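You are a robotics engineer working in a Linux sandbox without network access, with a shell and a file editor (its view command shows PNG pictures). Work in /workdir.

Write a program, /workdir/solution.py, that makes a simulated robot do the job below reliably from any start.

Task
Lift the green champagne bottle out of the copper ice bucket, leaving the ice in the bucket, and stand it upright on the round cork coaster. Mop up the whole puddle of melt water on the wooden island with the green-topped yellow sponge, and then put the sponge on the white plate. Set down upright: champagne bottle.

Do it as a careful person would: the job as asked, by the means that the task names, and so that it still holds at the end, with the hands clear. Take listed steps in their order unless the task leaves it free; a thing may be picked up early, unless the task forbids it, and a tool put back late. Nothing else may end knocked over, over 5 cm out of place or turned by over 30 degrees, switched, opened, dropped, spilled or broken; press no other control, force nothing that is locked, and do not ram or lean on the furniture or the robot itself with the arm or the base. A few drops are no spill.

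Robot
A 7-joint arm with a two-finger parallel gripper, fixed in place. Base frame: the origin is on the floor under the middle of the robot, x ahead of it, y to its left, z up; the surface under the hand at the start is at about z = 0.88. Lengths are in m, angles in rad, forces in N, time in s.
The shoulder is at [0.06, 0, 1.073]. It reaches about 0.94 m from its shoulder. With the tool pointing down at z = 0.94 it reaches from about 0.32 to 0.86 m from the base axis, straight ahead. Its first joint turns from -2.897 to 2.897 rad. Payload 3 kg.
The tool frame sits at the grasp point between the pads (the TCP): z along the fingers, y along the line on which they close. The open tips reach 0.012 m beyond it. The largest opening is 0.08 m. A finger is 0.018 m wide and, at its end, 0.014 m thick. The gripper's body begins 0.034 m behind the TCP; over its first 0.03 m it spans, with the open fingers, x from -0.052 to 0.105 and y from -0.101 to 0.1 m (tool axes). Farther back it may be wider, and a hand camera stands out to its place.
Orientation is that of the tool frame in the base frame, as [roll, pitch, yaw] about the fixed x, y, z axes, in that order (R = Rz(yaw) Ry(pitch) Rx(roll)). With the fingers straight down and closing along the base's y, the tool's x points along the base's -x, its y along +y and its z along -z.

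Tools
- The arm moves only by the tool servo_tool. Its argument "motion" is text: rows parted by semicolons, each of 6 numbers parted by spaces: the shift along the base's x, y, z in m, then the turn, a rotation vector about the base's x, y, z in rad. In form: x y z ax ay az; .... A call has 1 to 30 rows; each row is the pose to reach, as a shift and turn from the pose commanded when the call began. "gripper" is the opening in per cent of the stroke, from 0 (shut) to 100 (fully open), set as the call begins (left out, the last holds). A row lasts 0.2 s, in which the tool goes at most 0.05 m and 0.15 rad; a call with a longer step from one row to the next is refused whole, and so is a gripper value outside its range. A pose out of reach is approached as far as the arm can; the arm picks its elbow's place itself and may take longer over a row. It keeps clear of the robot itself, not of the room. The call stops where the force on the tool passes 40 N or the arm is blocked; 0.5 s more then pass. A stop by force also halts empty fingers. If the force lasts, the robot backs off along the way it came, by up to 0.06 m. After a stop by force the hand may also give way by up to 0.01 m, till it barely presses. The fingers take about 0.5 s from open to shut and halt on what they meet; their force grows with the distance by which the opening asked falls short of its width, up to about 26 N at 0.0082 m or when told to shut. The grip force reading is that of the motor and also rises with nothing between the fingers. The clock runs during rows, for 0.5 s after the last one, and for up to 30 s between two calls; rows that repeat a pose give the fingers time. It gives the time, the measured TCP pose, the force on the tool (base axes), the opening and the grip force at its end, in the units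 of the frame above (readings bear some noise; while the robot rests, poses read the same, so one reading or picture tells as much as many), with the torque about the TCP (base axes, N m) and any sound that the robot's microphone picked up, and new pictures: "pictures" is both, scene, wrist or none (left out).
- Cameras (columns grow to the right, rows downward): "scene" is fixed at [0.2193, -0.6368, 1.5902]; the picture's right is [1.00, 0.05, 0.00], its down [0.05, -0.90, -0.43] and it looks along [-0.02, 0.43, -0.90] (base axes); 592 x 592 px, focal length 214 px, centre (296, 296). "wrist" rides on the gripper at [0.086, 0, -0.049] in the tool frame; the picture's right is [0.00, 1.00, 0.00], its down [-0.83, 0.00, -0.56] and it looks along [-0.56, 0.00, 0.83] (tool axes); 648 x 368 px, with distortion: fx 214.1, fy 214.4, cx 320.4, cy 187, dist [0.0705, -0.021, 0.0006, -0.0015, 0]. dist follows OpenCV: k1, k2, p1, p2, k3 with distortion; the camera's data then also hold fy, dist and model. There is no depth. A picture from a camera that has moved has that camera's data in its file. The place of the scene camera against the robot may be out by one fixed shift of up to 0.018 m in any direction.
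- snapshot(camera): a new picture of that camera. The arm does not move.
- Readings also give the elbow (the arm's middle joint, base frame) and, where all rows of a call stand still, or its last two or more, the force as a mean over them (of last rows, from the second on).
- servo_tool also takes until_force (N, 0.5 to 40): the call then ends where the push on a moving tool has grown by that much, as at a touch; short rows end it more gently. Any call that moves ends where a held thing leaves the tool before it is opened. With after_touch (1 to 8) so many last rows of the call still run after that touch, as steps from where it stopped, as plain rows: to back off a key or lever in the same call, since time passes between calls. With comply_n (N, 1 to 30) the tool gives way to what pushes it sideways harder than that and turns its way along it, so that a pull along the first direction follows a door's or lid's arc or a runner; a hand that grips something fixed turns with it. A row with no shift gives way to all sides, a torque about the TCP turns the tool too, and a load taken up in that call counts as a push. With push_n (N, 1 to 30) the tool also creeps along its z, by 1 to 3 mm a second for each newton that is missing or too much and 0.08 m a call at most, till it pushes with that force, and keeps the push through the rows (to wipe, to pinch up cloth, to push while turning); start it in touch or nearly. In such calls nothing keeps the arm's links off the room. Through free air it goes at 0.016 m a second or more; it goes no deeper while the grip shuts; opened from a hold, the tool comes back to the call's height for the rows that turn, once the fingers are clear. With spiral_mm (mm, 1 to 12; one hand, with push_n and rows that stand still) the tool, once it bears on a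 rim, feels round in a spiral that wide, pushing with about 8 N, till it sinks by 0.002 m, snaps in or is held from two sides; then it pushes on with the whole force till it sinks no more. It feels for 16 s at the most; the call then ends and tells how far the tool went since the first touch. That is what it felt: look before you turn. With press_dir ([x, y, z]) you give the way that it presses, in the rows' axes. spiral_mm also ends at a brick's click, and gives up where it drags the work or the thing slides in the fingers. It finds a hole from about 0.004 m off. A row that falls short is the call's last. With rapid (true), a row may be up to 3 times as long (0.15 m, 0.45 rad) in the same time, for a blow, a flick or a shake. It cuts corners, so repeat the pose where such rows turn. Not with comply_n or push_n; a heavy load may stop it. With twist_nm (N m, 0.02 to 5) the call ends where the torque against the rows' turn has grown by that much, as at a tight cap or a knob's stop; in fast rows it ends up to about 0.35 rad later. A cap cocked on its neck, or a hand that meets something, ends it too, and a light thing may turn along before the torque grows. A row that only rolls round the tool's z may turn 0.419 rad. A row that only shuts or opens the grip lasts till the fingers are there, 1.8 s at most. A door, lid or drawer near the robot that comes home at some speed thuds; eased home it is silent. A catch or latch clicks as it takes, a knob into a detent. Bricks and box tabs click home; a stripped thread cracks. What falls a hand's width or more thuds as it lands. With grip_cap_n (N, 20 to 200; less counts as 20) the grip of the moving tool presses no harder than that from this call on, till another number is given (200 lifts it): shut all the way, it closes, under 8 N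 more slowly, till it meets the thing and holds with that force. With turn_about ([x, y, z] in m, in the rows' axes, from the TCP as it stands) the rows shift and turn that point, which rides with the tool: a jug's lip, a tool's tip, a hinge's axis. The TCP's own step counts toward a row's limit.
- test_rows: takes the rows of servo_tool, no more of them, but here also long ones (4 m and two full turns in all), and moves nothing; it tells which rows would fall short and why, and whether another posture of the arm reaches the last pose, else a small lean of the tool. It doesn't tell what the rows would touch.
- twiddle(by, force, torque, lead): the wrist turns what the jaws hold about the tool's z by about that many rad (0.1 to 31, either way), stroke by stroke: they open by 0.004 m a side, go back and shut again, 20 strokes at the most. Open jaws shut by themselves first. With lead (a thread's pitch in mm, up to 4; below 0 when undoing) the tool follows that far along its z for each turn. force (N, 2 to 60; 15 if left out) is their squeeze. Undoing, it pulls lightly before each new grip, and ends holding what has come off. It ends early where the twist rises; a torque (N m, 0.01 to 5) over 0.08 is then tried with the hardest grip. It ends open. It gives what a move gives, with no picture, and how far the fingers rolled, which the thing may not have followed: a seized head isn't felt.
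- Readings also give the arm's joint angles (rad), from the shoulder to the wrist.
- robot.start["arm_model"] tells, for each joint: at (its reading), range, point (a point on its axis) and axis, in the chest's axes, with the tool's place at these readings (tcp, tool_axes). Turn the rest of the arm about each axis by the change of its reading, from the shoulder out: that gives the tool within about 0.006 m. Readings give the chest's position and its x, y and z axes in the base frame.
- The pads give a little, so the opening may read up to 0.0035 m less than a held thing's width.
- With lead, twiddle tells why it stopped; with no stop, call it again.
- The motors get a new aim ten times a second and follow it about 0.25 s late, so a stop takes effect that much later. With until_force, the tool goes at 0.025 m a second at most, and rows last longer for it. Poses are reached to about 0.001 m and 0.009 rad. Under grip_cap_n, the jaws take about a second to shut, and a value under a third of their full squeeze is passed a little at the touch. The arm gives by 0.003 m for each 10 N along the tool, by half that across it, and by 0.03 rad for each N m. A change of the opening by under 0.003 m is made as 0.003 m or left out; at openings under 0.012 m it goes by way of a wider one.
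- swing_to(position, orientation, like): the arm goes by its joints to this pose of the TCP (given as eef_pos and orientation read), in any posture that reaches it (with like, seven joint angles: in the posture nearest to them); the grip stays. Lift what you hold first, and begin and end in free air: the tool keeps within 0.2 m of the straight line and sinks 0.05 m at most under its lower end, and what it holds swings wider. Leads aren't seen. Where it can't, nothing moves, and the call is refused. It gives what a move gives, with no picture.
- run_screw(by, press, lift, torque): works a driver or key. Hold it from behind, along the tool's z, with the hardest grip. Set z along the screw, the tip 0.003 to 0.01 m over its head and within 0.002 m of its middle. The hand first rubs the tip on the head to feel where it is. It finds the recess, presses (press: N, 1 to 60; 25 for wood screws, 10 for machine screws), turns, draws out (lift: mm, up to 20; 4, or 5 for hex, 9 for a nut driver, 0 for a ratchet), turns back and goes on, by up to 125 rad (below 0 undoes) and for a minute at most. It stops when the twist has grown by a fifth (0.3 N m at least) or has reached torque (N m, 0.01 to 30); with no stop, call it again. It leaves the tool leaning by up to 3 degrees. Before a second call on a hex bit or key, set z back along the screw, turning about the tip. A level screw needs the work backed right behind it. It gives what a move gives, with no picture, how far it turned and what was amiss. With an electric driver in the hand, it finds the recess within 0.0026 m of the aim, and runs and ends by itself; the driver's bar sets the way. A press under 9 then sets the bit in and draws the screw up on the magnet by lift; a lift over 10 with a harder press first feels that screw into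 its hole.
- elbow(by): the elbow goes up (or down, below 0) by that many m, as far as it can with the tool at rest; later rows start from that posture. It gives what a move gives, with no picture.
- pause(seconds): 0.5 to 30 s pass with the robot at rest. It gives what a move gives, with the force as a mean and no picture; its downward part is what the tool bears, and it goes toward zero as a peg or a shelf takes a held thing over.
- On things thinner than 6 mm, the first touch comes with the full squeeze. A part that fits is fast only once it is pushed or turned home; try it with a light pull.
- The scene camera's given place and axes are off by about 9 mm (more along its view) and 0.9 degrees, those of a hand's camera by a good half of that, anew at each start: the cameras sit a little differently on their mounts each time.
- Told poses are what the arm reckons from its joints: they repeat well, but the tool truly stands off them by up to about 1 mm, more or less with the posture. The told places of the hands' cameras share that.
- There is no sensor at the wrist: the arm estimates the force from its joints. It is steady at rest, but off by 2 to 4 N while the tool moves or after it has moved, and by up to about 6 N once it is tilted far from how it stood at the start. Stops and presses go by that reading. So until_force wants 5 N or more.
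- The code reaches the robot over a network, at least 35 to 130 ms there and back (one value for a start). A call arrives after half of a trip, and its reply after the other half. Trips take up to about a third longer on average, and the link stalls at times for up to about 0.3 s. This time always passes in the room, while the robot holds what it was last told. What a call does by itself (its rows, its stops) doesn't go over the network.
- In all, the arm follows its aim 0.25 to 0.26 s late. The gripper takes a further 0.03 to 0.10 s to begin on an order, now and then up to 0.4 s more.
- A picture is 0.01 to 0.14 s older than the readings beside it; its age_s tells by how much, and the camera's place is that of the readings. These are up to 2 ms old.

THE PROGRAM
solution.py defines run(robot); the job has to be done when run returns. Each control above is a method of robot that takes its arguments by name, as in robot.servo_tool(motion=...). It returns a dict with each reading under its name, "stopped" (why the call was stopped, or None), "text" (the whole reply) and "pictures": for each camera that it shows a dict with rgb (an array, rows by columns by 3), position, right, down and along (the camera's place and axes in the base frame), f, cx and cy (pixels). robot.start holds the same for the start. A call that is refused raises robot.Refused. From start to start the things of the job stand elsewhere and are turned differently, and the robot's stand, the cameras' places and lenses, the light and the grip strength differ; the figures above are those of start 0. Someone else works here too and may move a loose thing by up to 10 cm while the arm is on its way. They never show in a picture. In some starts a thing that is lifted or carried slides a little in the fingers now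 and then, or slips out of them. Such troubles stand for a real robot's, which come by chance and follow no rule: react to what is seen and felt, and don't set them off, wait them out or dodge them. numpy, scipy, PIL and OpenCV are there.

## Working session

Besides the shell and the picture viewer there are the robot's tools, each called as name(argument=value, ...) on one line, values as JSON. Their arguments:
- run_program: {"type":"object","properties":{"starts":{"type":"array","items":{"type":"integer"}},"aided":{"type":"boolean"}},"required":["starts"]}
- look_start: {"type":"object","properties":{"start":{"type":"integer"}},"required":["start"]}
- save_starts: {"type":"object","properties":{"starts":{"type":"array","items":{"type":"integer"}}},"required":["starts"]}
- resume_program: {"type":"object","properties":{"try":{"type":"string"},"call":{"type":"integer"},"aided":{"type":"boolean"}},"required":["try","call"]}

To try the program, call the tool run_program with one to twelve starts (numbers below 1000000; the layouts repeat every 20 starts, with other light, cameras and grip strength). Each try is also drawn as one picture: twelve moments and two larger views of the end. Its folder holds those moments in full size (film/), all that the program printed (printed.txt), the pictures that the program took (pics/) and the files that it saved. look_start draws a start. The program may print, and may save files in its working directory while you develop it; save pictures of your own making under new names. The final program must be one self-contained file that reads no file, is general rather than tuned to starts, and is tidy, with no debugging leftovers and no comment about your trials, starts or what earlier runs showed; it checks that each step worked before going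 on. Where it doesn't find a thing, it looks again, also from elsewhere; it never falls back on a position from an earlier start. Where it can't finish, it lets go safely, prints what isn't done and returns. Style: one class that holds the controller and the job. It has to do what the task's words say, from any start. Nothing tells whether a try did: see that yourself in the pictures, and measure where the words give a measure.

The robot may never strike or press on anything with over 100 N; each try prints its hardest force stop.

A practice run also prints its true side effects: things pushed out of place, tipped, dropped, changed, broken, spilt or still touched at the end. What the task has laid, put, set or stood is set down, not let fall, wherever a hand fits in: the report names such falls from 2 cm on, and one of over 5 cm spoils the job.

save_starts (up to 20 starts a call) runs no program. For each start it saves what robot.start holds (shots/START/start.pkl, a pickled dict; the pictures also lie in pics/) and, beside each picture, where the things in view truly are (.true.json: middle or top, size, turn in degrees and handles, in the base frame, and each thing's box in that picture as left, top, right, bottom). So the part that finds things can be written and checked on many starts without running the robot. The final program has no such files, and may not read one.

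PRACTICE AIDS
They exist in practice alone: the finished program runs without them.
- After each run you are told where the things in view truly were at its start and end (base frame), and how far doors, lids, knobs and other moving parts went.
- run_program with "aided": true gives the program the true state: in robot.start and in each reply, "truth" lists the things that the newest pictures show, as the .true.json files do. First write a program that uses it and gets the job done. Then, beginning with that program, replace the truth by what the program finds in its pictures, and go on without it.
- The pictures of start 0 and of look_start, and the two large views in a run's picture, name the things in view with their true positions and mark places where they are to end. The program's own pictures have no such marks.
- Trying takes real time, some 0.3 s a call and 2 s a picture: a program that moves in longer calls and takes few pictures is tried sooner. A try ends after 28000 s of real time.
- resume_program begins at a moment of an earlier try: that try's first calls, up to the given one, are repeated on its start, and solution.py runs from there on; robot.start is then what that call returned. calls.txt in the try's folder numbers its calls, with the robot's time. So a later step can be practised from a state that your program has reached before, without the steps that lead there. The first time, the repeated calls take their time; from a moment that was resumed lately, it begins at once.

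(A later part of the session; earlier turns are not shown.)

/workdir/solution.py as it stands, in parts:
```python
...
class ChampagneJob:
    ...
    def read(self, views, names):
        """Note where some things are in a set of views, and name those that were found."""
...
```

```bash
cd /workdir && wc -l solution.py && python -c "import ast;ast.parse(open('solution.py').read())" && ls && sed -n 1,200p solution.py
```

```text
1083 solution.py
bs.py
build.sh
crop.py
ct.py
dump.py
e1.py
e2.py
e3.py
e4.py
ed.py
env.py
final042.py
kin.py
lay.py
layouts.py
lift_test.py
mkres.py
mock.out
mock.py
mont.py
pics
pm.py
pp.py
runs
scenes.pkl
short.sh
shots
solution.py
src
src_bak019
src_bak023
src_bak032
src_bak034
src_bak041
src_bak049
start0
summ.py
t1.py
t10.py
t11.py
t12.py
t13.py
t14.py
t15.py
t16.py
t17.py
t18.py
t19.py
t2.py
t20.py
t21.py
t3.py
t4.py
t5.py
t6.py
t7.py
t8.py
t9.py
tr.sh
unused.py
"""Stand the champagne bottle on the coaster, mop up the puddle, put the sponge on the plate."""
from types import SimpleNamespace

import cv2
import numpy as np
from scipy import ndimage, optimize, spatial
from scipy.spatial.transform import Rotation

UP = np.array([0.0, 0.0, 1.0])
SPOKES = np.array([(np.cos(angle), np.sin(angle), 0) for angle in np.arange(24) * np.pi / 12])

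# In the order of finding: the tall things come first, since they hide the others.
LOOSE_THINGS = ("bucket", "bottle", "glasses", "coaster", "plate", "sponge")

# Heights of the surfaces that things stand on, and sizes of the things (m).
TABLE_Z = 0.88
COASTER_Z, PLATE_Z, BUCKET_FLOOR_Z = TABLE_Z + 0.006, TABLE_Z + 0.007, TABLE_Z + 0.09
BOTTLE_HEIGHT, BUCKET_HEIGHT, GLASS_HEIGHT = 0.325, 0.224, 0.285
SPONGE_SIZE = np.array([0.09, 0.06, 0.029])

# The bottle's neck tapers, so the jaws' opening tells how high above its foot they hold it.
NECK_WIDTHS = (0.0242, 0.0268, 0.0285, 0.031, 0.033, 0.035)
NECK_HEIGHTS = (0.264, 0.256, 0.246, 0.235, 0.226, 0.224)
NECK_DEPTH = 0.016  # how far behind the TCP the neck lies when it rests against the palm
LEVEL = 1.575  # tilt of a level hand
LEAN = 0.16  # fingers raised by this much jam the neck between pads and palm
LIFT_OFF = 0.034  # from this height a slipping bottle lands before its foil meets the fingers
SPONGE_HOLD = 0.024  # height of the TCP above the underside of the held sponge
SPONGE_TILTS = (0.5, 0.6, 0.4, 0.7, 0.85, 0.25)
OPEN, SPONGE_SQUEEZE = 0.08, 0.038

ROOMY, SCANT = 0.016, 0.002  # room that a plan should leave, and room that it must leave
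ELBOW_STRAIGHT = 0.47

# Places to look from: bearing from the island's middle, reach, turn and tilt of the hand.
STANDS = ((0.55, 0.5, 3.1, 0.25), (0, 0.47, 3.1, 0.1), (-0.5, 0.5, 3.3, 0.2),
          (-0.6, 0.5, 1.5, 0.8), (-0.05, 0.56, 1.35, 0.08), (0.05, 0.55, 1.3, 0.65))

# Balls that cover the arm when it points straight up: joint, x, y, z from the shoulder, radius.
ARM_BALLS = np.array([
    (1, 0, .07, 0, .06), (1, 0, .02, .08, .06), (1, 0, 0, .13, .06), (1, 0, 0, .18, .06),
    (2, 0, 0, .22, .06), (2, .015, .012, .25, .061), (2, .04, .03, .28, .062), (2, .06, .045, .3, .063),
    (2, .0825, .06, .316, .065), (2, .0825, .02, .316, .062),
    (3, .0825, -.02, .316, .062), (3, .0825, -.06, .316, .065), (3, .06, -.045, .338, .063),
    (3, .04, -.03, .36, .062), (3, .015, -.012, .385, .061), (3, 0, 0, .415, .06),
    (4, 0, 0, .45, .06), (4, 0, 0, .48, .06), (4, 0, .02, .51, .056), (4, 0, .04, .54, .052),
    (4, 0, .06, .57, .046), (4, 0, .08, .6, .042), (4, 0, .09, .645, .045),
    (4, 0, .08, .70, .06), (4, 0, .03, .70, .058),
    (5, 0, -.01, .70, .056), (5, -.045, 0, .69, .052), (5, -.088, 0, .66, .052), (5, -.088, 0, .70, .052),
    (5, -.088, 0, .74, .052), (6, -.088, 0, .775, .052)])
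# Balls that cover the hand and its camera, in the tool frame: x, y, z, radius.
HAND_BALLS = np.array(
    [(0, y, z, r) for y in (-.078, -.04, 0, .04, .078) for z, r in ((-.058, .031), (-.1, .037))]
    + [(-.03, y, -.085, .026) for y in (-.06, .06)]
    + [(.094, 0, -.06, .034), (.06, 0, -.09, .026)]
    + [(0, y, z, r) for y in (-.048, .048) for z, r in ((-.02, .017), (.002, .013))])
# Balls that cover the robot's own camera mast, in the base frame: x, y, z, radius.
MAST_BALLS = np.array([(-.18, .17, z, .045) for z in np.arange(1.1, 1.5, .06)]
                      + [(-.16, y, 1.56, .062) for y in (.09, .15, .21)])


class ChampagneJob:
    """Finds the things on the island, plans the arm's way round them and does the job."""

    def __init__(self, robot):
        self.robot = robot
        self.random = np.random.default_rng(0)
        self.sounds = []
        self.load_arm(robot.start)
        self.note(robot.start)
        self.island = self.bucket = self.bottle = self.coaster = None
        self.plate = self.sponge = self.puddle = None
        self.glasses = []
        self.mount = np.zeros(6)  # shift and turn of the hand's camera from its told place
        self.unladen = 0.0  # reading of the upward force just before the bottle is gripped
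        self.tilt = None  # tilt of the fingers against the sponge, while it is held

    # ------------------------------------------------------------------ geometry

    @staticmethod
    def unit(vectors):
        return vectors / (np.linalg.norm(vectors, axis=-1, keepdims=True) + 1e-12)

    @staticmethod
    def aim(heading, tilt, roll=0):
        """Tool axes for fingers tilted from straight down towards a heading, the camera ahead."""
        angles = np.stack(np.broadcast_arrays(tilt, np.pi + roll, heading), -1)
        return Rotation.from_euler("yxz", angles).as_matrix()

    @staticmethod
    def turn_between(rot_from, rot_to):
        return Rotation.from_matrix(rot_to @ np.swapaxes(rot_from, -1, -2)).as_rotvec()

    def bearing(self, point):
        return np.arctan2(point[1] - self.shoulder[1], point[0] - self.shoulder[0])

    def heading(self):
        return np.arctan2(self.rot[1, 2], self.rot[0, 2])

    # ------------------------------------------------------------------ arm model

    def load_arm(self, start):
        """Restate the arm's model for all joints at zero, where the covering balls are known."""
        model, chest = start["arm_model"], np.array(start["chest position"])
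        self.limits = np.array(model["range"])
        self.limits[3, 0] = ELBOW_STRAIGHT
        self.pivots = np.array(model["point"]) + chest
        self.axes = self.unit(np.array(model["axis"]))
        self.tcp0 = np.array(model["tcp"]) + chest
        self.rot0 = Rotation.from_matrix(np.array(model["tool_axes"]).T).as_matrix()
        zero = self.forward(-np.array(model["at"]))
        self.pivots, self.axes = zero.pivots[0], zero.axes[0]
        self.tcp0, self.rot0 = zero.pos[0], zero.rot[0]
        self.shoulder = self.pivots[0]
        self.ball_joint = np.r_[ARM_BALLS[:, 0], [6] * len(HAND_BALLS)].astype(int)
        self.ball_at = np.vstack([ARM_BALLS[:, 1:4] + self.shoulder,
                                  HAND_BALLS[:, :3] @ self.rot0.T + self.tcp0])
        self.ball_radius = np.r_[ARM_BALLS[:, 4], HAND_BALLS[:, 3]]

    def forward(self, joints):
        """Tool poses, joint axes and link motions for a batch of postures."""
        joints = np.atleast_2d(joints)
        turn, shift = np.tile(np.eye(3), (len(joints), 1, 1)), np.zeros((len(joints), 3))
        pivots, axes, turns, shifts = [], [], [], []
        for pivot, axis, angle in zip(self.pivots, self.axes, joints.T[:, :, None, None]):
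            pivots.append(turn @ pivot + shift)
            axes.append(turn @ axis)
            cross = np.array([[0, -axis[2], axis[1]], [axis[2], 0, -axis[0]], [-axis[1], axis[0], 0]])
            turn = turn @ (np.eye(3) + np.sin(angle) * cross + (1 - np.cos(angle)) * (cross @ cross))
            shift = pivots[-1] - turn @ pivot
            turns.append(turn)
            shifts.append(shift)
        return SimpleNamespace(pos=turn @ self.tcp0 + shift, rot=turn @ self.rot0,
                               pivots=np.stack(pivots, 1), axes=np.stack(axes, 1),
                               turns=np.stack(turns, 1), shifts=np.stack(shifts, 1))

    def balls(self, arm):
        return (np.einsum("nbij,bj->nbi", arm.turns[:, self.ball_joint], self.ball_at)
                + arm.shifts[:, self.ball_joint])

    def solve(self, joints, pos, rot, rounds=3):
        """Damped least squares from a batch of postures; also tells which ones arrived."""
        joints = np.array(joints, float)
        for done in range(rounds + 1):
            arm = self.forward(joints)
            error = np.hstack([pos - arm.pos, 0.3 * self.turn_between(arm.rot, rot)])
            if done == rounds:
                return joints, np.linalg.norm(error, axis=1) < 0.002
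            jac = np.dstack([np.cross(arm.axes, arm.pos[:, None] - arm.pivots), 0.3 * arm.axes])
            gram = jac.transpose(0, 2, 1) @ jac + 1e-4 * np.eye(6)
            step = (jac @ np.linalg.solve(gram, error[..., None]))[..., 0]
            step /= np.maximum(1, np.abs(step).max(1, keepdims=True) / 0.4)
            joints = np.clip(joints + step, *self.limits.T)

    @staticmethod
    def gap(centres, radii, posts):
        """Least distance from balls (..., n, 3) to upright cylinders (x, y, radius, top)."""
        least = np.full(centres.shape[:-2], 1.0)
        for x, y, radius, top in posts:
            side = np.hypot(centres[..., 0] - x, centres[..., 1] - y) - radius
            over = centres[..., 2] - top
            away = np.where((side > 0) & (over > 0), np.hypot(side, over), np.maximum(side, over))
            least = np.minimum(least, (away - radii).min(-1))
        return least

    def leeway(self, joints, posts, arm=None):
        """Room (m) that postures leave to the posts, the island, the robot and the joint stops."""
        centres, radii = self.balls(arm or self.forward(joints)), self.ball_radius
        outer, inner, links = self.ball_joint >= 5, self.ball_joint <= 2, len(ARM_BALLS)

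        def between(first, first_radii, second, second_radii):
            square = ((first ** 2).sum(-1)[..., None] + (second ** 2).sum(-1)[..., None, :]
                      - 2 * first @ np.swapaxes(second, -1, -2))
            return (np.sqrt(np.abs(square)) - first_radii[:, None] - second_radii).min((-1, -2))

        trunk = (*self.shoulder[:2], 0.12, self.shoulder[2] + 0.05)
        stops = np.minimum(joints - self.limits[:, 0], self.limits[:, 1] - joints).min(-1)
        return np.min([
            self.gap(centres, radii, posts),
            (centres[:, :links, 2] - radii[:links]).min(1) - TABLE_Z,
            self.gap(centres[:, outer], radii[outer], [trunk]),
            between(centres[:, outer], radii[outer], centres[:, inner], radii[inner]),
            between(centres, radii, MAST_BALLS[:, :3], MAST_BALLS[:, 3]),
            np.atleast_1d(0.01 + 0.15 * stops)], 0)

    # ------------------------------------------------------------------ planning

    def follow(self, joints, path, posts):
        """Trace straight tool moves from a batch of postures and give their least leeway."""
        joints = np.array(joints, ndmin=2)
        arm = self.forward(joints)
        pos, rot, least = arm.pos, arm.rot, self.leeway(joints, posts, arm)
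        for goal_pos, goal_rot in path:
            shift, turn = goal_pos - pos, self.turn_between(rot, goal_rot)
            count = int(max(np.linalg.norm(shift, axis=1).max() / 0.04,
                            np.linalg.norm(turn, axis=1).max() / 0.2)) + 1
            for _ in range(count):
                pos, rot = pos + shift / count, Rotation.from_rotvec(turn / count).as_matrix() @ rot
                alive = least > -1
                if alive.any():
```

run_program(starts=[701001,712203,723407,734608,745810,756013,767214,778417,789618,790819,801004,812205])

```text
start 701001: the program ran to its end; ended at 248 s after 106 calls; force stops 0; side effects: none; picture: runs/050_start701001/film.png
truly, at the start (base frame, m): champagne bottle middle [0.467, 0.128, 1.12], turned 135.0 degrees; coaster middle [0.136, 0.36, 0.883], turned -137.0 degrees; sponge middle [0.371, 0.808, 0.896]; side plate middle [0.669, 0.643, 0.89], turned -36.0 degrees; foil hood middle [0.47, 0.132, 1.273], turned 135.0 degrees; right bucket ring handle middle [0.391, 0.218, 1.033], turned to 0.1 degrees (shut 0.0, open 150.0); champagne flute middle [0.132, 0.506, 1.023], turned 135.0 degrees; copper ice bucket middle [0.47, 0.126, 0.993], turned 131.0 degrees; ice cube middle [0.41, 0.125, 0.948], turned -124.0 degrees; ice cube middle [0.425, 0.084, 0.936], turned 144.0 degrees; ice cube middle [0.522, 0.16, 0.937], turned 125.0 degrees; ice cube middle [0.458, 0.066, 0.948], turned -125.0 degrees; foil cutter middle [0.221, 0.43, 0.886], turned -65.0 degrees; champagne flute middle [0.159, 0.621, 1.023], turned 135.0 degrees; foil cutter jaw middle [0.192, 0.421, 0.886], turned to -0.0 degrees (shut 0.0, open 22.0); ice cube middle [0.516, 0.083, 0.948],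 turned 170.0 degrees
truly, at the end (base frame, m): champagne bottle middle [0.143, 0.358, 1.036], turned 174.0 degrees; coaster middle [0.137, 0.36, 0.883], turned -137.0 degrees; sponge middle [0.666, 0.625, 0.902]; side plate middle [0.669, 0.643, 0.89], turned -36.0 degrees; fringed hand towel middle [0.604, 0.331, 0.893], its own corners [[0.791, 0.288, 0.882], [0.788, 0.284, 0.886], [0.775, 0.283, 0.894], [0.777, 0.284, 0.898]], 15% lying open; foil cutter middle [0.221, 0.43, 0.886], turned -65.0 degrees; champagne flute middle [0.159, 0.621, 1.023], turned 135.0 degrees
truly, parts that move: right bucket ring handle turns from 0 (shut) to 150 (open) degrees: 0.1 at the start, 0.1 to 0.1 on the way, 0.1 at the end; foil cutter jaw turns from 0 (shut) to 22 (open) degrees: -0 at the start, -0 to -0 on the way, -0 at the end; left bucket ring handle turns from 0 (shut) to 150 (open) degrees: -0.1 at the start, -0.1 to -0.1 on the way, -0.1 at the end
All steps done.

start 712203: the program ran to its end; ended at 270 s after 113 calls; force stops 0; side effects: none; picture: runs/050_start712203/film.png
truly, at the start (base frame, m): champagne bottle middle [0.54, 0.37, 1.12], turned -180.0 degrees; coaster middle [0.317, 0.36, 0.883], turned -45.0 degrees; sponge middle [0.035, 0.654, 0.896]; side plate middle [0.014, 0.873, 0.89], turned 16.0 degrees; champagne flute middle [-0.027, 0.502, 1.023], turned -180.0 degrees; champagne flute middle [0.035, 0.401, 1.023], turned -180.0 degrees; foil cutter middle [0.152, 0.41, 0.886], turned -20.0 degrees; foil cutter jaw middle [0.138, 0.384, 0.886], turned to -0.0 degrees (shut 0.0, open 22.0)
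truly, at the end (base frame, m): champagne bottle middle [0.321, 0.362, 1.036], turned -177.0 degrees; coaster middle [0.317, 0.36, 0.883], turned -45.0 degrees; sponge middle [0.015, 0.856, 0.902]; side plate middle [0.014, 0.873, 0.89], turned 16.0 degrees; champagne flute middle [-0.027, 0.502, 1.023], turned -180.0 degrees; foil cutter middle [0.152, 0.41, 0.886], turned -20.0 degrees; champagne flute middle [0.035, 0.401, 1.023], turned -180.0 degrees; foil cutter jaw middle [0.138, 0.384, 0.886], turned to -0.0 degrees (shut 0.0, open 22.0); fringed hand towel middle [0.493, 0.612, 0.893], its own corners [[0.656, 0.713, 0.882], [0.656, 0.708, 0.886], [0.648, 0.699, 0.894], [0.648, 0.7, 0.898]], 15% lying open
truly, parts that move: foil cutter jaw turns from 0 (shut) to 22 (open) degrees: -0 at the start, -0 to -0 on the way, -0 at the end; right bucket ring handle turns from 0 (shut) to 150 (open) degrees: 0.1 at the start, 0.1 to 0.1 on the way, 0.1 at the end
All steps done.

start 723407: the program ran to its end; ended at 251 s after 102 calls; force stops 0; side effects: none; picture: runs/050_start723407/film.png
truly, at the start (base frame, m): champagne bottle middle [0.371, -0.39, 1.12], turned 90.0 degrees; coaster middle [0.351, -0.163, 0.883], turned -16.0 degrees; sponge middle [0.647, 0.268, 0.896]; side plate middle [0.898, 0.121, 0.89], turned 45.0 degrees; champagne flute middle [0.401, 0.115, 1.023], turned 90.0 degrees; right bucket ring handle middle [0.381, -0.272, 1.033], turned to 0.1 degrees (shut 0.0, open 150.0); foil hood middle [0.376, -0.389, 1.273], turned 90.0 degrees; champagne flute middle [0.502, 0.177, 1.023], turned 90.0 degrees; foil cutter middle [0.41, -0.002, 0.886], turned -110.0 degrees; foil cutter jaw middle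 [0.384, 0.012, 0.886], turned to -0.0 degrees (shut 0.0, open 22.0); copper ice bucket middle [0.372, -0.393, 0.993], turned 86.0 degrees
truly, at the end (base frame, m): champagne bottle middle [0.352, -0.164, 1.036], turned 90.0 degrees; coaster middle [0.351, -0.163, 0.883], turned -16.0 degrees; sponge middle [0.88, 0.127, 0.903]; side plate middle [0.898, 0.121, 0.89], turned 45.0 degrees; champagne flute middle [0.502, 0.177, 1.023], turned 90.0 degrees; champagne flute middle [0.401, 0.115, 1.023], turned 90.0 degrees; foil cutter middle [0.41, -0.002, 0.886], turned -110.0 degrees
truly, parts that move: right bucket ring handle turns from 0 (shut) to 150 (open) degrees: 0.1 at the start, 0.1 to 0.1 on the way, 0.1 at the end; foil cutter jaw turns from 0 (shut) to 22 (open) degrees: -0 at the start, -0 to -0 on the way, -0 at the end; right island drawer slides from 0 (shut) to 330 (open) mm: 0 at the start, 0 to 0 on the way, 0 at the end; left island drawer slides from 0 (shut) to 330 (open) mm: 0 at the start, 0 to 0 on the way, 0 at the end
All steps done.

start 734608: the program ran to its end; ended at 283 s after 133 calls; force stops 0; side effects: none; picture: runs/050_start734608/film.png
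truly, at the start (base frame, m): champagne bottle middle [0.54, 0.37, 1.12], turned -180.0 degrees; coaster middle [0.317, 0.388, 0.883], turned -156.0 degrees; sponge middle [0.242, 0.659, 0.896]; side plate middle [0.158, 0.875, 0.89], turned -155.0 degrees; foil hood middle [0.539, 0.376, 1.273], turned -180.0 degrees; right bucket ring handle middle [0.422, 0.38, 1.033], turned to 0.1 degrees (shut 0.0, open 150.0); champagne flute middle [0.035, 0.401, 1.023], turned -180.0 degrees; champagne flute middle [-0.027, 0.502, 1.023], turned -180.0 degrees; ice cube middle [0.478, 0.36, 0.948], turned -79.0 degrees; foil cutter jaw middle [0.138, 0.384, 0.886], turned to -0.0 degrees (shut 0.0, open 22.0); foil cutter middle [0.152, 0.41, 0.886], turned -20.0 degrees; ice cube middle [0.501, 0.329, 0.948], turned -79.0 degrees; copper ice bucket middle [0.543, 0.372, 0.993], turned 176.0 degrees
truly, at the end (base frame, m): champagne bottle middle [0.32, 0.389, 1.036], turned -171.0 degrees; coaster middle [0.317, 0.388, 0.883], turned -156.0 degrees; sponge middle [0.151, 0.857, 0.903]; side plate middle [0.158, 0.875, 0.89], turned -155.0 degrees; champagne flute middle [-0.027, 0.502, 1.023], turned -180.0 degrees; foil cutter middle [0.152, 0.41, 0.886], turned -20.0 degrees; fringed hand towel middle [0.493, 0.612, 0.893], its own corners [[0.656, 0.713, 0.882], [0.656, 0.708, 0.886], [0.648, 0.699, 0.894], [0.648, 0.7, 0.898]], 15% lying open; champagne flute middle [0.035, 0.401, 1.023], turned -180.0 degrees; foil cutter jaw middle [0.138, 0.384, 0.886], turned to -0.0 degrees (shut 0.0, open 22.0); foil hood middle [0.318, 0.394, 1.189], turned -171.0 degrees
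truly, parts that move: right bucket ring handle turns from 0 (shut) to 150 (open) degrees: 0.1 at the start, 0.1 to 0.1 on the way, 0.1 at the end; foil cutter jaw turns from 0 (shut) to 22 (open) degrees: -0 at the start, -0 to -0 on the way, -0 at the end; left bucket ring handle turns from 0 (shut) to 150 (open) degrees: -0.1 at the start, -0.1 to -0.1 on the way, -0.1 at the end
All steps done.

start 745810: the program ran to its end; ended at 307 s after 131 calls; force stops 0; side effects: none; picture: runs/050_start745810/film.png
truly, at the start (base frame, m): champagne bottle middle [0.59, 0.37, 1.12], turned -180.0 degrees; coaster middle [0.328, 0.298, 0.883], turned 17.0 degrees; sponge middle [0.292, 0.668, 0.896]; side plate middle [0.078, 0.804, 0.89], turned 39.0 degrees; champagne flute middle [0.085, 0.401, 1.023], turned -180.0 degrees; champagne flute middle [0.023, 0.502, 1.023], turned -180.0 degrees; foil cutter middle [0.202, 0.41, 0.886], turned -20.0 degrees; foil cutter jaw middle [0.188, 0.384, 0.886], turned to -0.0 degrees (shut 0.0, open 22.0)
truly, at the end (base frame, m): champagne bottle middle [0.326, 0.302, 1.036], turned -180.0 degrees; coaster middle [0.328, 0.298, 0.883], turned 17.0 degrees; sponge middle [0.077, 0.839, 0.903]; side plate middle [0.069, 0.856, 0.89], turned 37.0 degrees; champagne flute middle [0.023, 0.502, 1.023], turned -180.0 degrees; champagne flute middle [0.085, 0.401, 1.023], turned -180.0 degrees; foil cutter middle [0.202, 0.41, 0.886], turned -20.0 degrees; foil cutter jaw middle [0.188, 0.384, 0.886], turned to -0.0 degrees (shut 0.0, open 22.0); fringed hand towel middle [0.543, 0.612, 0.893], its own corners [[0.706, 0.713, 0.882], [0.706, 0.708, 0.886], [0.698, 0.699, 0.894], [0.698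, 0.7, 0.898]], 15% lying open
truly, parts that move: foil cutter jaw turns from 0 (shut) to 22 (open) degrees: -0 at the start, -0 to -0 on the way, -0 at the end; right bucket ring handle turns from 0 (shut) to 150 (open) degrees: 0.1 at the start, 0.1 to 0.1 on the way, 0.1 at the end; left bucket ring handle turns from 0 (shut) to 150 (open) degrees: -0.1 at the start, -0.1 to -0.1 on the way, -0.1 at the end
All steps done.

start 756013: the program ran to its end; ended at 280 s after 105 calls; force stops 0; side effects: none; picture: runs/050_start756013/film.png
truly, at the start (base frame, m): champagne bottle middle [0.59, 0.42, 1.12], turned 180.0 degrees; coaster middle [0.313, 0.442, 0.883], turned 86.0 degrees; sponge middle [0.339, 0.771, 0.896]; side plate middle [0.145, 0.908, 0.89], turned 112.0 degrees; champagne flute middle [0.086, 0.451, 1.023], turned 180.0 degrees; champagne flute middle [0.024, 0.552, 1.023], turned 180.0 degrees; foil cutter jaw middle [0.188, 0.434, 0.886], turned to -0.0 degrees (shut 0.0, open 22.0); right bucket ring handle middle [0.472, 0.43, 1.033], turned to 0.1 degrees (shut 0.0, open 150.0)
truly, at the end (base frame, m): champagne bottle middle [0.313, 0.443, 1.036], turned -179.0 degrees; coaster middle [0.313, 0.441, 0.883], turned 86.0 degrees; sponge middle [0.149, 0.893, 0.902]; side plate middle [0.145, 0.908, 0.89], turned 112.0 degrees; champagne flute middle [0.024, 0.552, 1.023], turned 180.0 degrees; champagne flute middle [0.086, 0.451, 1.023], turned 180.0 degrees; foil cutter middle [0.202, 0.46, 0.886], turned -20.0 degrees; foil hood middle [0.312, 0.448, 1.189], turned -179.0 degrees; foil cutter jaw middle [0.188, 0.434, 0.886], turned to -0.0 degrees (shut 0.0, open 22.0); fringed hand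 towel middle [0.543, 0.661, 0.893], its own corners [[0.706, 0.762, 0.882], [0.706, 0.758, 0.886], [0.698, 0.748, 0.894], [0.699, 0.75, 0.898]], 15% lying open
truly, parts that move: foil cutter jaw turns from 0 (shut) to 22 (open) degrees: -0 at the start, -0 to -0 on the way, -0 at the end; right bucket ring handle turns from 0 (shut) to 150 (open) degrees: 0.1 at the start, 0.1 to 0.1 on the way, 0.1 at the end
All steps done.

start 767214: the program ran to its end; ended at 272 s after 109 calls; force stops 0; side effects: none; picture: runs/050_start767214/film.png
truly, at the start (base frame, m): champagne bottle middle [0.715, -0.12, 1.12], turned 135.0 degrees; coaster middle [0.436, 0.085, 0.883], turned 43.0 degrees; sponge middle [0.561, 0.487, 0.896]; side plate middle [0.73, 0.606, 0.89], turned 117.0 degrees; champagne flute middle [0.379, 0.258, 1.023], turned 135.0 degrees; champagne flute middle [0.407, 0.374, 1.023], turned 135.0 degrees; foil cutter middle [0.468, 0.182, 0.886], turned -65.0 degrees; foil cutter jaw middle [0.44, 0.173, 0.886], turned to -0.0 degrees (shut 0.0, open 22.0)
truly, at the end (base frame, m): champagne bottle middle [0.436, 0.091, 1.036], turned 135.0 degrees; coaster middle [0.436, 0.085, 0.883], turned 43.0 degrees; sponge middle [0.713, 0.599, 0.902]; side plate middle [0.73, 0.606, 0.89], turned 117.0 degrees; champagne flute middle [0.407, 0.374, 1.023], turned 135.0 degrees; champagne flute middle [0.379, 0.258, 1.023], turned 135.0 degrees; foil cutter middle [0.468, 0.182, 0.886], turned -65.0 degrees
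truly, parts that move: foil cutter jaw turns from 0 (shut) to 22 (open) degrees: -0 at the start, -0 to -0 on the way, -0 at the end; right bucket ring handle turns from 0 (shut) to 150 (open) degrees: 0.1 at the start, 0.1 to 0.1 on the way, 0.1 at the end; left bucket ring handle turns from 0 (shut) to 150 (open) degrees: -0.1 at the start, -0.1 to -0.1 on the way, -0.1 at the end; right island drawer slides from 0 (shut) to 330 (open) mm: 0 at the start, 0 to 0 on the way, 0 at the end; left island drawer slides from 0 (shut) to 330 (open) mm: 0 at the start, 0 to 0 on the way, 0 at the end
All steps done.

start 778417: the program ran to its end; ended at 260 s after 108 calls; force stops 0; side effects: none; picture: runs/050_start778417/film.png
truly, at the start (base frame, m): champagne bottle middle [0.64, 0.42, 1.12], turned -180.0 degrees; coaster middle [0.417, 0.366, 0.883], turned -34.0 degrees; sponge middle [0.368, 0.743, 0.896]; side plate middle [0.154, 0.883, 0.89], turned 48.0 degrees; champagne flute middle [0.135, 0.451, 1.023], turned -180.0 degrees; champagne flute middle [0.073, 0.552, 1.023], turned -180.0 degrees; foil hood middle [0.639, 0.426, 1.273], turned -180.0 degrees; right bucket ring handle middle [0.522, 0.43, 1.033], turned to 0.1 degrees (shut 0.0, open 150.0); foil cutter middle [0.252, 0.46, 0.886], turned -20.0 degrees; foil cutter jaw middle [0.238, 0.434, 0.886], turned to -0.0 degrees (shut 0.0, open 22.0)
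truly, at the end (base frame, m): champagne bottle middle [0.414, 0.368, 1.036], turned -175.0 degrees; coaster middle [0.417, 0.366, 0.883], turned -34.0 degrees; sponge middle [0.149, 0.862, 0.903]; side plate middle [0.154, 0.883, 0.89], turned 48.0 degrees; champagne flute middle [0.073, 0.552, 1.023], turned -180.0 degrees; foil cutter middle [0.252, 0.46, 0.886], turned -20.0 degrees; champagne flute middle [0.135, 0.451, 1.023], turned -180.0 degrees; fringed hand towel middle [0.593, 0.662, 0.893], its own corners [[0.756, 0.763, 0.882], [0.756, 0.758, 0.886], [0.748, 0.749, 0.894], [0.748, 0.75, 0.898]], 15% lying open; right bucket ring handle middle [0.522, 0.43, 1.033], turned to 0.1 degrees (shut 0.0, open 150.0); foil cutter jaw middle [0.238, 0.434, 0.886], turned to -0.0 degrees (shut 0.0, open 22.0); foil hood middle [0.412, 0.373, 1.189], turned -175.0 degrees; ice cube middle [0.652, 0.447, 0.948], turned -84.0 degrees; copper ice bucket middle [0.643, 0.422, 0.993], turned 176.0 degrees
truly, parts that move: right bucket ring handle turns from 0 (shut) to 150 (open) degrees: 0.1 at the start, 0.1 to 0.1 on the way, 0.1 at the end; foil cutter jaw turns from 0 (shut) to 22 (open) degrees: -0 at the start, -0 to -0 on the way, -0 at the end
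All steps done.

start 789618: the program ran to its end; ended at 244 s after 106 calls; force stops 0; side effects: none; picture: runs/050_start789618/film.png
truly, at the start (base frame, m): champagne bottle middle [0.64, 0.37, 1.12], turned -180.0 degrees; coaster middle [0.412, 0.375, 0.883], turned 108.0 degrees; sponge middle [0.008, 0.735, 0.896]; side plate middle [0.236, 0.885, 0.89], turned -171.0 degrees; champagne flute middle [0.135, 0.401, 1.023], turned -180.0 degrees; champagne flute middle [0.073, 0.502, 1.023], turned -180.0 degrees
truly, at the end (base frame, m): champagne bottle middle [0.417, 0.378, 1.036], turned -179.0 degrees; coaster middle [0.412, 0.375, 0.883], turned 108.0 degrees; sponge middle [0.231, 0.874, 0.902]; side plate middle [0.236, 0.885, 0.89], turned -171.0 degrees; champagne flute middle [0.073, 0.502, 1.023], turned -180.0 degrees; foil cutter middle [0.252, 0.41, 0.886], turned -20.0 degrees; champagne flute middle [0.135, 0.401, 1.023], turned -180.0 degrees; fringed hand towel middle [0.593, 0.612, 0.893], its own corners [[0.756, 0.713, 0.882], [0.756, 0.708, 0.886], [0.748, 0.699, 0.894], [0.748, 0.7, 0.898]], 15% lying open; foil cutter jaw middle [0.238, 0.384, 0.886], turned to -0.0 degrees (shut 0.0, open 22.0)
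truly, parts that move: right bucket ring handle turns from 0 (shut) to 150 (open) degrees: 0.1 at the start, 0.1 to 0.1 on the way, 0.1 at the end; foil cutter jaw turns from 0 (shut) to 22 (open) degrees: -0 at the start, -0 to -0 on the way, -0 at the end
All steps done.

start 790819: the program ran to its end; ended at 272 s after 103 calls; force stops 0; side effects: none; picture: runs/050_start790819/film.png
truly, at the start (base frame, m): champagne bottle middle [0.371, -0.39, 1.12], turned 90.0 degrees; coaster middle [0.307, -0.137, 0.883], turned 23.0 degrees; sponge middle [0.702, 0.253, 0.896]; side plate middle [0.939, -0.099, 0.89], turned -65.0 degrees; foil hood middle [0.376, -0.389, 1.273], turned 90.0 degrees; right bucket ring handle middle [0.381, -0.272, 1.033], turned to 0.1 degrees (shut 0.0, open 150.0); copper ice bucket middle [0.372, -0.393, 0.993], turned 86.0 degrees; ice cube middle [0.361, -0.328, 0.948], turned -168.0 degrees; ice cube middle [0.329, -0.351, 0.948], turned -168.0 degrees; ice cube middle [0.404, -0.337, 0.944], turned 155.0 degrees; ice cube middle [0.351, -0.383, 0.948], turned -170.0 degrees; ice cube middle [0.31, -0.391, 0.936], turned 99.0 degrees; ice cube middle [0.321, -0.427, 0.948], turned -170.0 degrees; ice cube middle [0.374, -0.457, 0.948], turned 125.0 degrees; ice cube middle [0.417, -0.353, 0.905], turned 127.0 degrees; ice cube middle [0.389, -0.374, 0.905], turned 127.0 degrees
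truly, at the end (base frame, m): champagne bottle middle [0.303, -0.14, 1.036], turned 83.0 degrees; coaster middle [0.307, -0.137, 0.883], turned 23.0 degrees; sponge middle [0.926, -0.097, 0.902]; side plate middle [0.939, -0.099, 0.89], turned -65.0 degrees; fringed hand towel middle [0.612, -0.343, 0.893], its own corners [[0.713, -0.505, 0.882], [0.708, -0.506, 0.886], [0.699, -0.497, 0.894], [0.7, -0.498, 0.898]], 15% lying open; champagne flute middle [0.502, 0.177, 1.023], turned 90.0 degrees; foil cutter middle [0.41, -0.002, 0.886], turned -110.0 degrees
truly, parts that move: right bucket ring handle turns from 0 (shut) to 150 (open) degrees: 0.1 at the start, 0.1 to 0.1 on the way, 0.1 at the end; foil cutter jaw turns from 0 (shut) to 22 (open) degrees: -0 at the start, -0 to -0 on the way, -0 at the end; right island drawer slides from 0 (shut) to 330 (open) mm: 0 at the start, 0 to 0 on the way, 0 at the end; left island drawer slides from 0 (shut) to 330 (open) mm: 0 at the start, 0 to 0 on the way, 0 at the end
All steps done.

start 801004: the program ran to its end; ended at 334 s after 139 calls; force stops 0; side effects: none; picture: runs/050_start801004/film.png
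truly, at the start (base frame, m): champagne bottle middle [0.679, -0.085, 1.12], turned 135.0 degrees; coaster middle [0.455, 0.057, 0.883], turned -7.0 degrees; sponge middle [0.497, 0.535, 0.896]; side plate middle [0.701, 0.485, 0.89], turned 19.0 degrees; foil hood middle [0.682, -0.08, 1.273], turned 135.0 degrees; right bucket ring handle middle [0.603, 0.006, 1.033], turned to 0.1 degrees (shut 0.0, open 150.0); champagne flute middle [0.344, 0.294, 1.023], turned 135.0 degrees; copper ice bucket middle [0.683, -0.086, 0.993], turned 131.0 degrees; champagne flute middle [0.371, 0.409, 1.023], turned 135.0 degrees; ice cube middle [0.734, -0.052, 0.937], turned 125.0 degrees; left bucket ring handle middle [0.762, -0.178, 1.033], turned to -0.1 degrees (shut 0.0, open 150.0); ice cube middle [0.67, -0.146, 0.948], turned -125.0 degrees
truly, at the end (base frame, m): champagne bottle middle [0.456, 0.06, 1.036], turned 138.0 degrees; coaster middle [0.455, 0.056, 0.883], turned -7.0 degrees; sponge middle [0.7, 0.473, 0.902]; side plate middle [0.701, 0.485, 0.89], turned 19.0 degrees; fringed hand towel middle [0.817, 0.119, 0.893], its own corners [[1.003, 0.076, 0.882], [1.0, 0.072, 0.886], [0.987, 0.071, 0.894], [0.989, 0.072, 0.898]], 15% lying open; champagne flute middle [0.371, 0.409, 1.023], turned 135.0 degrees; foil cutter middle [0.433, 0.218, 0.886], turned -65.0 degrees; champagne flute middle [0.344, 0.294, 1.023], turned 135.0 degrees; foil cutter jaw middle [0.404, 0.209, 0.886], turned to -0.0 degrees (shut 0.0, open 22.0); right bucket ring handle middle [0.603, 0.006, 1.033], turned to 0.1 degrees (shut 0.0, open 150.0); ice cube middle [0.732, -0.043, 0.937], turned 131.0 degrees; foil hood middle [0.459, 0.064, 1.189], turned 138.0 degrees
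truly, parts that move: right bucket ring handle turns from 0 (shut) to 150 (open) degrees: 0.1 at the start, 0.1 to 0.1 on the way, 0.1 at the end; left bucket ring handle turns from 0 (shut) to 150 (open) degrees: -0.1 at the start, -0.1 to -0.1 on the way, -0.1 at the end; foil cutter jaw turns from 0 (shut) to 22 (open) degrees: -0 at the start, -0 to -0 on the way, -0 at the end; right island drawer slides from 0 (shut) to 330 (open) mm: 0 at the start, 0 to 0 on the way, 0 at the end; left island drawer slides from 0 (shut) to 330 (open) mm: 0 at the start, 0 to 0 on the way, 0 at the end
All steps done.

start 812205: the program ran to its end; ended at 242 s after 101 calls; force stops 0; side effects: none; picture: runs/050_start812205/film.png
truly, at the start (base frame, m): champagne bottle middle [0.64, 0.37, 1.12], turned -180.0 degrees; coaster middle [0.404, 0.35, 0.883], turned 96.0 degrees; sponge middle [0.014, 0.658, 0.896]; side plate middle [0.285, 0.855, 0.89], turned 75.0 degrees; foil hood middle [0.639, 0.376, 1.273], turned -180.0 degrees; right bucket ring handle middle [0.522, 0.38, 1.033], turned to 0.1 degrees (shut 0.0, open 150.0); ice cube middle [0.601, 0.329, 0.948], turned -79.0 degrees; copper ice bucket middle [0.643, 0.372, 0.993], turned 176.0 degrees; ice cube middle [0.578, 0.36, 0.948], turned -79.0 degrees; ice cube middle [0.641, 0.31, 0.936], turned -171.0 degrees; ice cube middle [0.587, 0.404, 0.944], turned -115.0 degrees; ice cube middle [0.677, 0.321, 0.948], turned -80.0 degrees; ice cube middle [0.624, 0.388, 0.905], turned -143.0 degrees; ice cube middle [0.655, 0.432, 0.937], turned 170.0 degrees; ice cube middle [0.696, 0.41, 0.937], turned 35.0 degrees; ice cube middle [0.646, 0.421, 0.901], turned 132.0 degrees
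truly, at the end (base frame, m): champagne bottle middle [0.405, 0.356, 1.036], turned -178.0 degrees; coaster middle [0.404, 0.35, 0.883], turned 96.0 degrees; sponge middle [0.281, 0.832, 0.903]; side plate middle [0.285, 0.855, 0.89], turned 75.0 degrees; champagne flute middle [0.073, 0.502, 1.023], turned -180.0 degrees; fringed hand towel middle [0.593, 0.612, 0.893], its own corners [[0.756, 0.713, 0.882], [0.756, 0.708, 0.886], [0.748, 0.699, 0.894], [0.748, 0.7, 0.898]], 15% lying open; foil cutter middle [0.252, 0.41, 0.886], turned -20.0 degrees; champagne flute middle [0.135, 0.401, 1.023], turned -180.0 degrees; foil cutter jaw middle [0.238, 0.384, 0.886], turned to -0.0 degrees (shut 0.0, open 22.0); right bucket ring handle middle [0.522, 0.38, 1.033], turned to 0.1 degrees (shut 0.0, open 150.0); foil hood middle [0.404, 0.361, 1.189], turned -178.0 degrees
truly, parts that move: right bucket ring handle turns from 0 (shut) to 150 (open) degrees: 0.1 at the start, 0.1 to 0.1 on the way, 0.1 at the end; foil cutter jaw turns from 0 (shut) to 22 (open) degrees: -0 at the start, -0 to -0 on the way, -0 at the end
All steps done.
```

```bash
cd /workdir && cat t15.py && python t15.py 050; cat ct.py
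```

```text
from env import *
ims=[]
for d in dirs(*sys.argv[1:]):
    j,V,L=fdata(d); S=surveys(V); j.read(S[0][:6],LOOSE_THINGS+('puddle',)); P=j.grid(L['puddle'],.1,.001)
    def sees(v):
        u=j.project(v,np.r_[L['puddle'],.88][None])[0]; return v.pos[2]<1.25 and v.pos[2]>1 and abs(u[0]-320)<45 and abs(u[1]-91)<45
    U=[v for v in V if sees(v)]; A=[v for v in U if not v.held][:2]; B=[v for v in U if v.held]
    print(d[-12:],'surveys',[len(s) for s in S],'wipes',len(B)/2,'puddle',j.puddle.mean(0)-L['puddle'],len(j.puddle),flush=True); B=B[-2:]
    m=np.uint8(spatial.KDTree(j.puddle).query(P[...,:2])[0]<.0025)
    for k in range(4):
        v=(A+[None]*2)[k] if k<2 else (B+[None]*2)[k-2]
        im=np.zeros((201,201,3),np.uint8) if v is None else j.sample(v,P,v.rgb).astype(np.uint8)
        if k==0: cv2.drawContours(im,cv2.findContours(m,0,1)[0],-1,(255,0,0),1)
        cv2.putText(im,d.split('start')[-1]+(' before' if k<2 else ' after'),(3,14),0,.45,(255,255,255),1); ims.append(im)
save(ims,8)
_start701001 surveys [6, 6] wipes 1.5 puddle [-0.001  0.001] 598
_start712203 surveys [6, 6] wipes 1.5 puddle [-0.004  0.001] 606
_start723407 surveys [6, 6] wipes 0.5 puddle [0.002 0.005] 673
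_start734608 surveys [12, 6] wipes 1.5 puddle [-0.    -0.001] 672
_start745810 surveys [6, 6, 7] wipes 1.5 puddle [-0.005  0.002] 547
_start756013 surveys [6, 6] wipes 1.5 puddle [-0.007  0.   ] 548
_start767214 surveys [6, 6] wipes 1.5 puddle [-0.002  0.003] 562
_start778417 surveys [6, 6] wipes 1.5 puddle [-0.007  0.001] 606
_start789618 surveys [6, 6] wipes 1.5 puddle [-0.006  0.001] 600
_start790819 surveys [6, 6] wipes 1.5 puddle [0.002 0.004] 641
_start801004 surveys [6, 6, 6] wipes 1.5 puddle [-0.002  0.006] 561
_start812205 surveys [6, 6] wipes 1.5 puddle [-0.008  0.002] 562
import sys
for d in sys.argv[1:]:
    L=[l.split() for l in open(d+'/calls.txt')]; t=0; s=''
    for n,tt,_,k in L[:110]:
        s+=(' ~' if k=='swing_to' else f' {n}:{float(tt)-t:.1f}'); t=float(tt)
    print(d,s,'\n')
```

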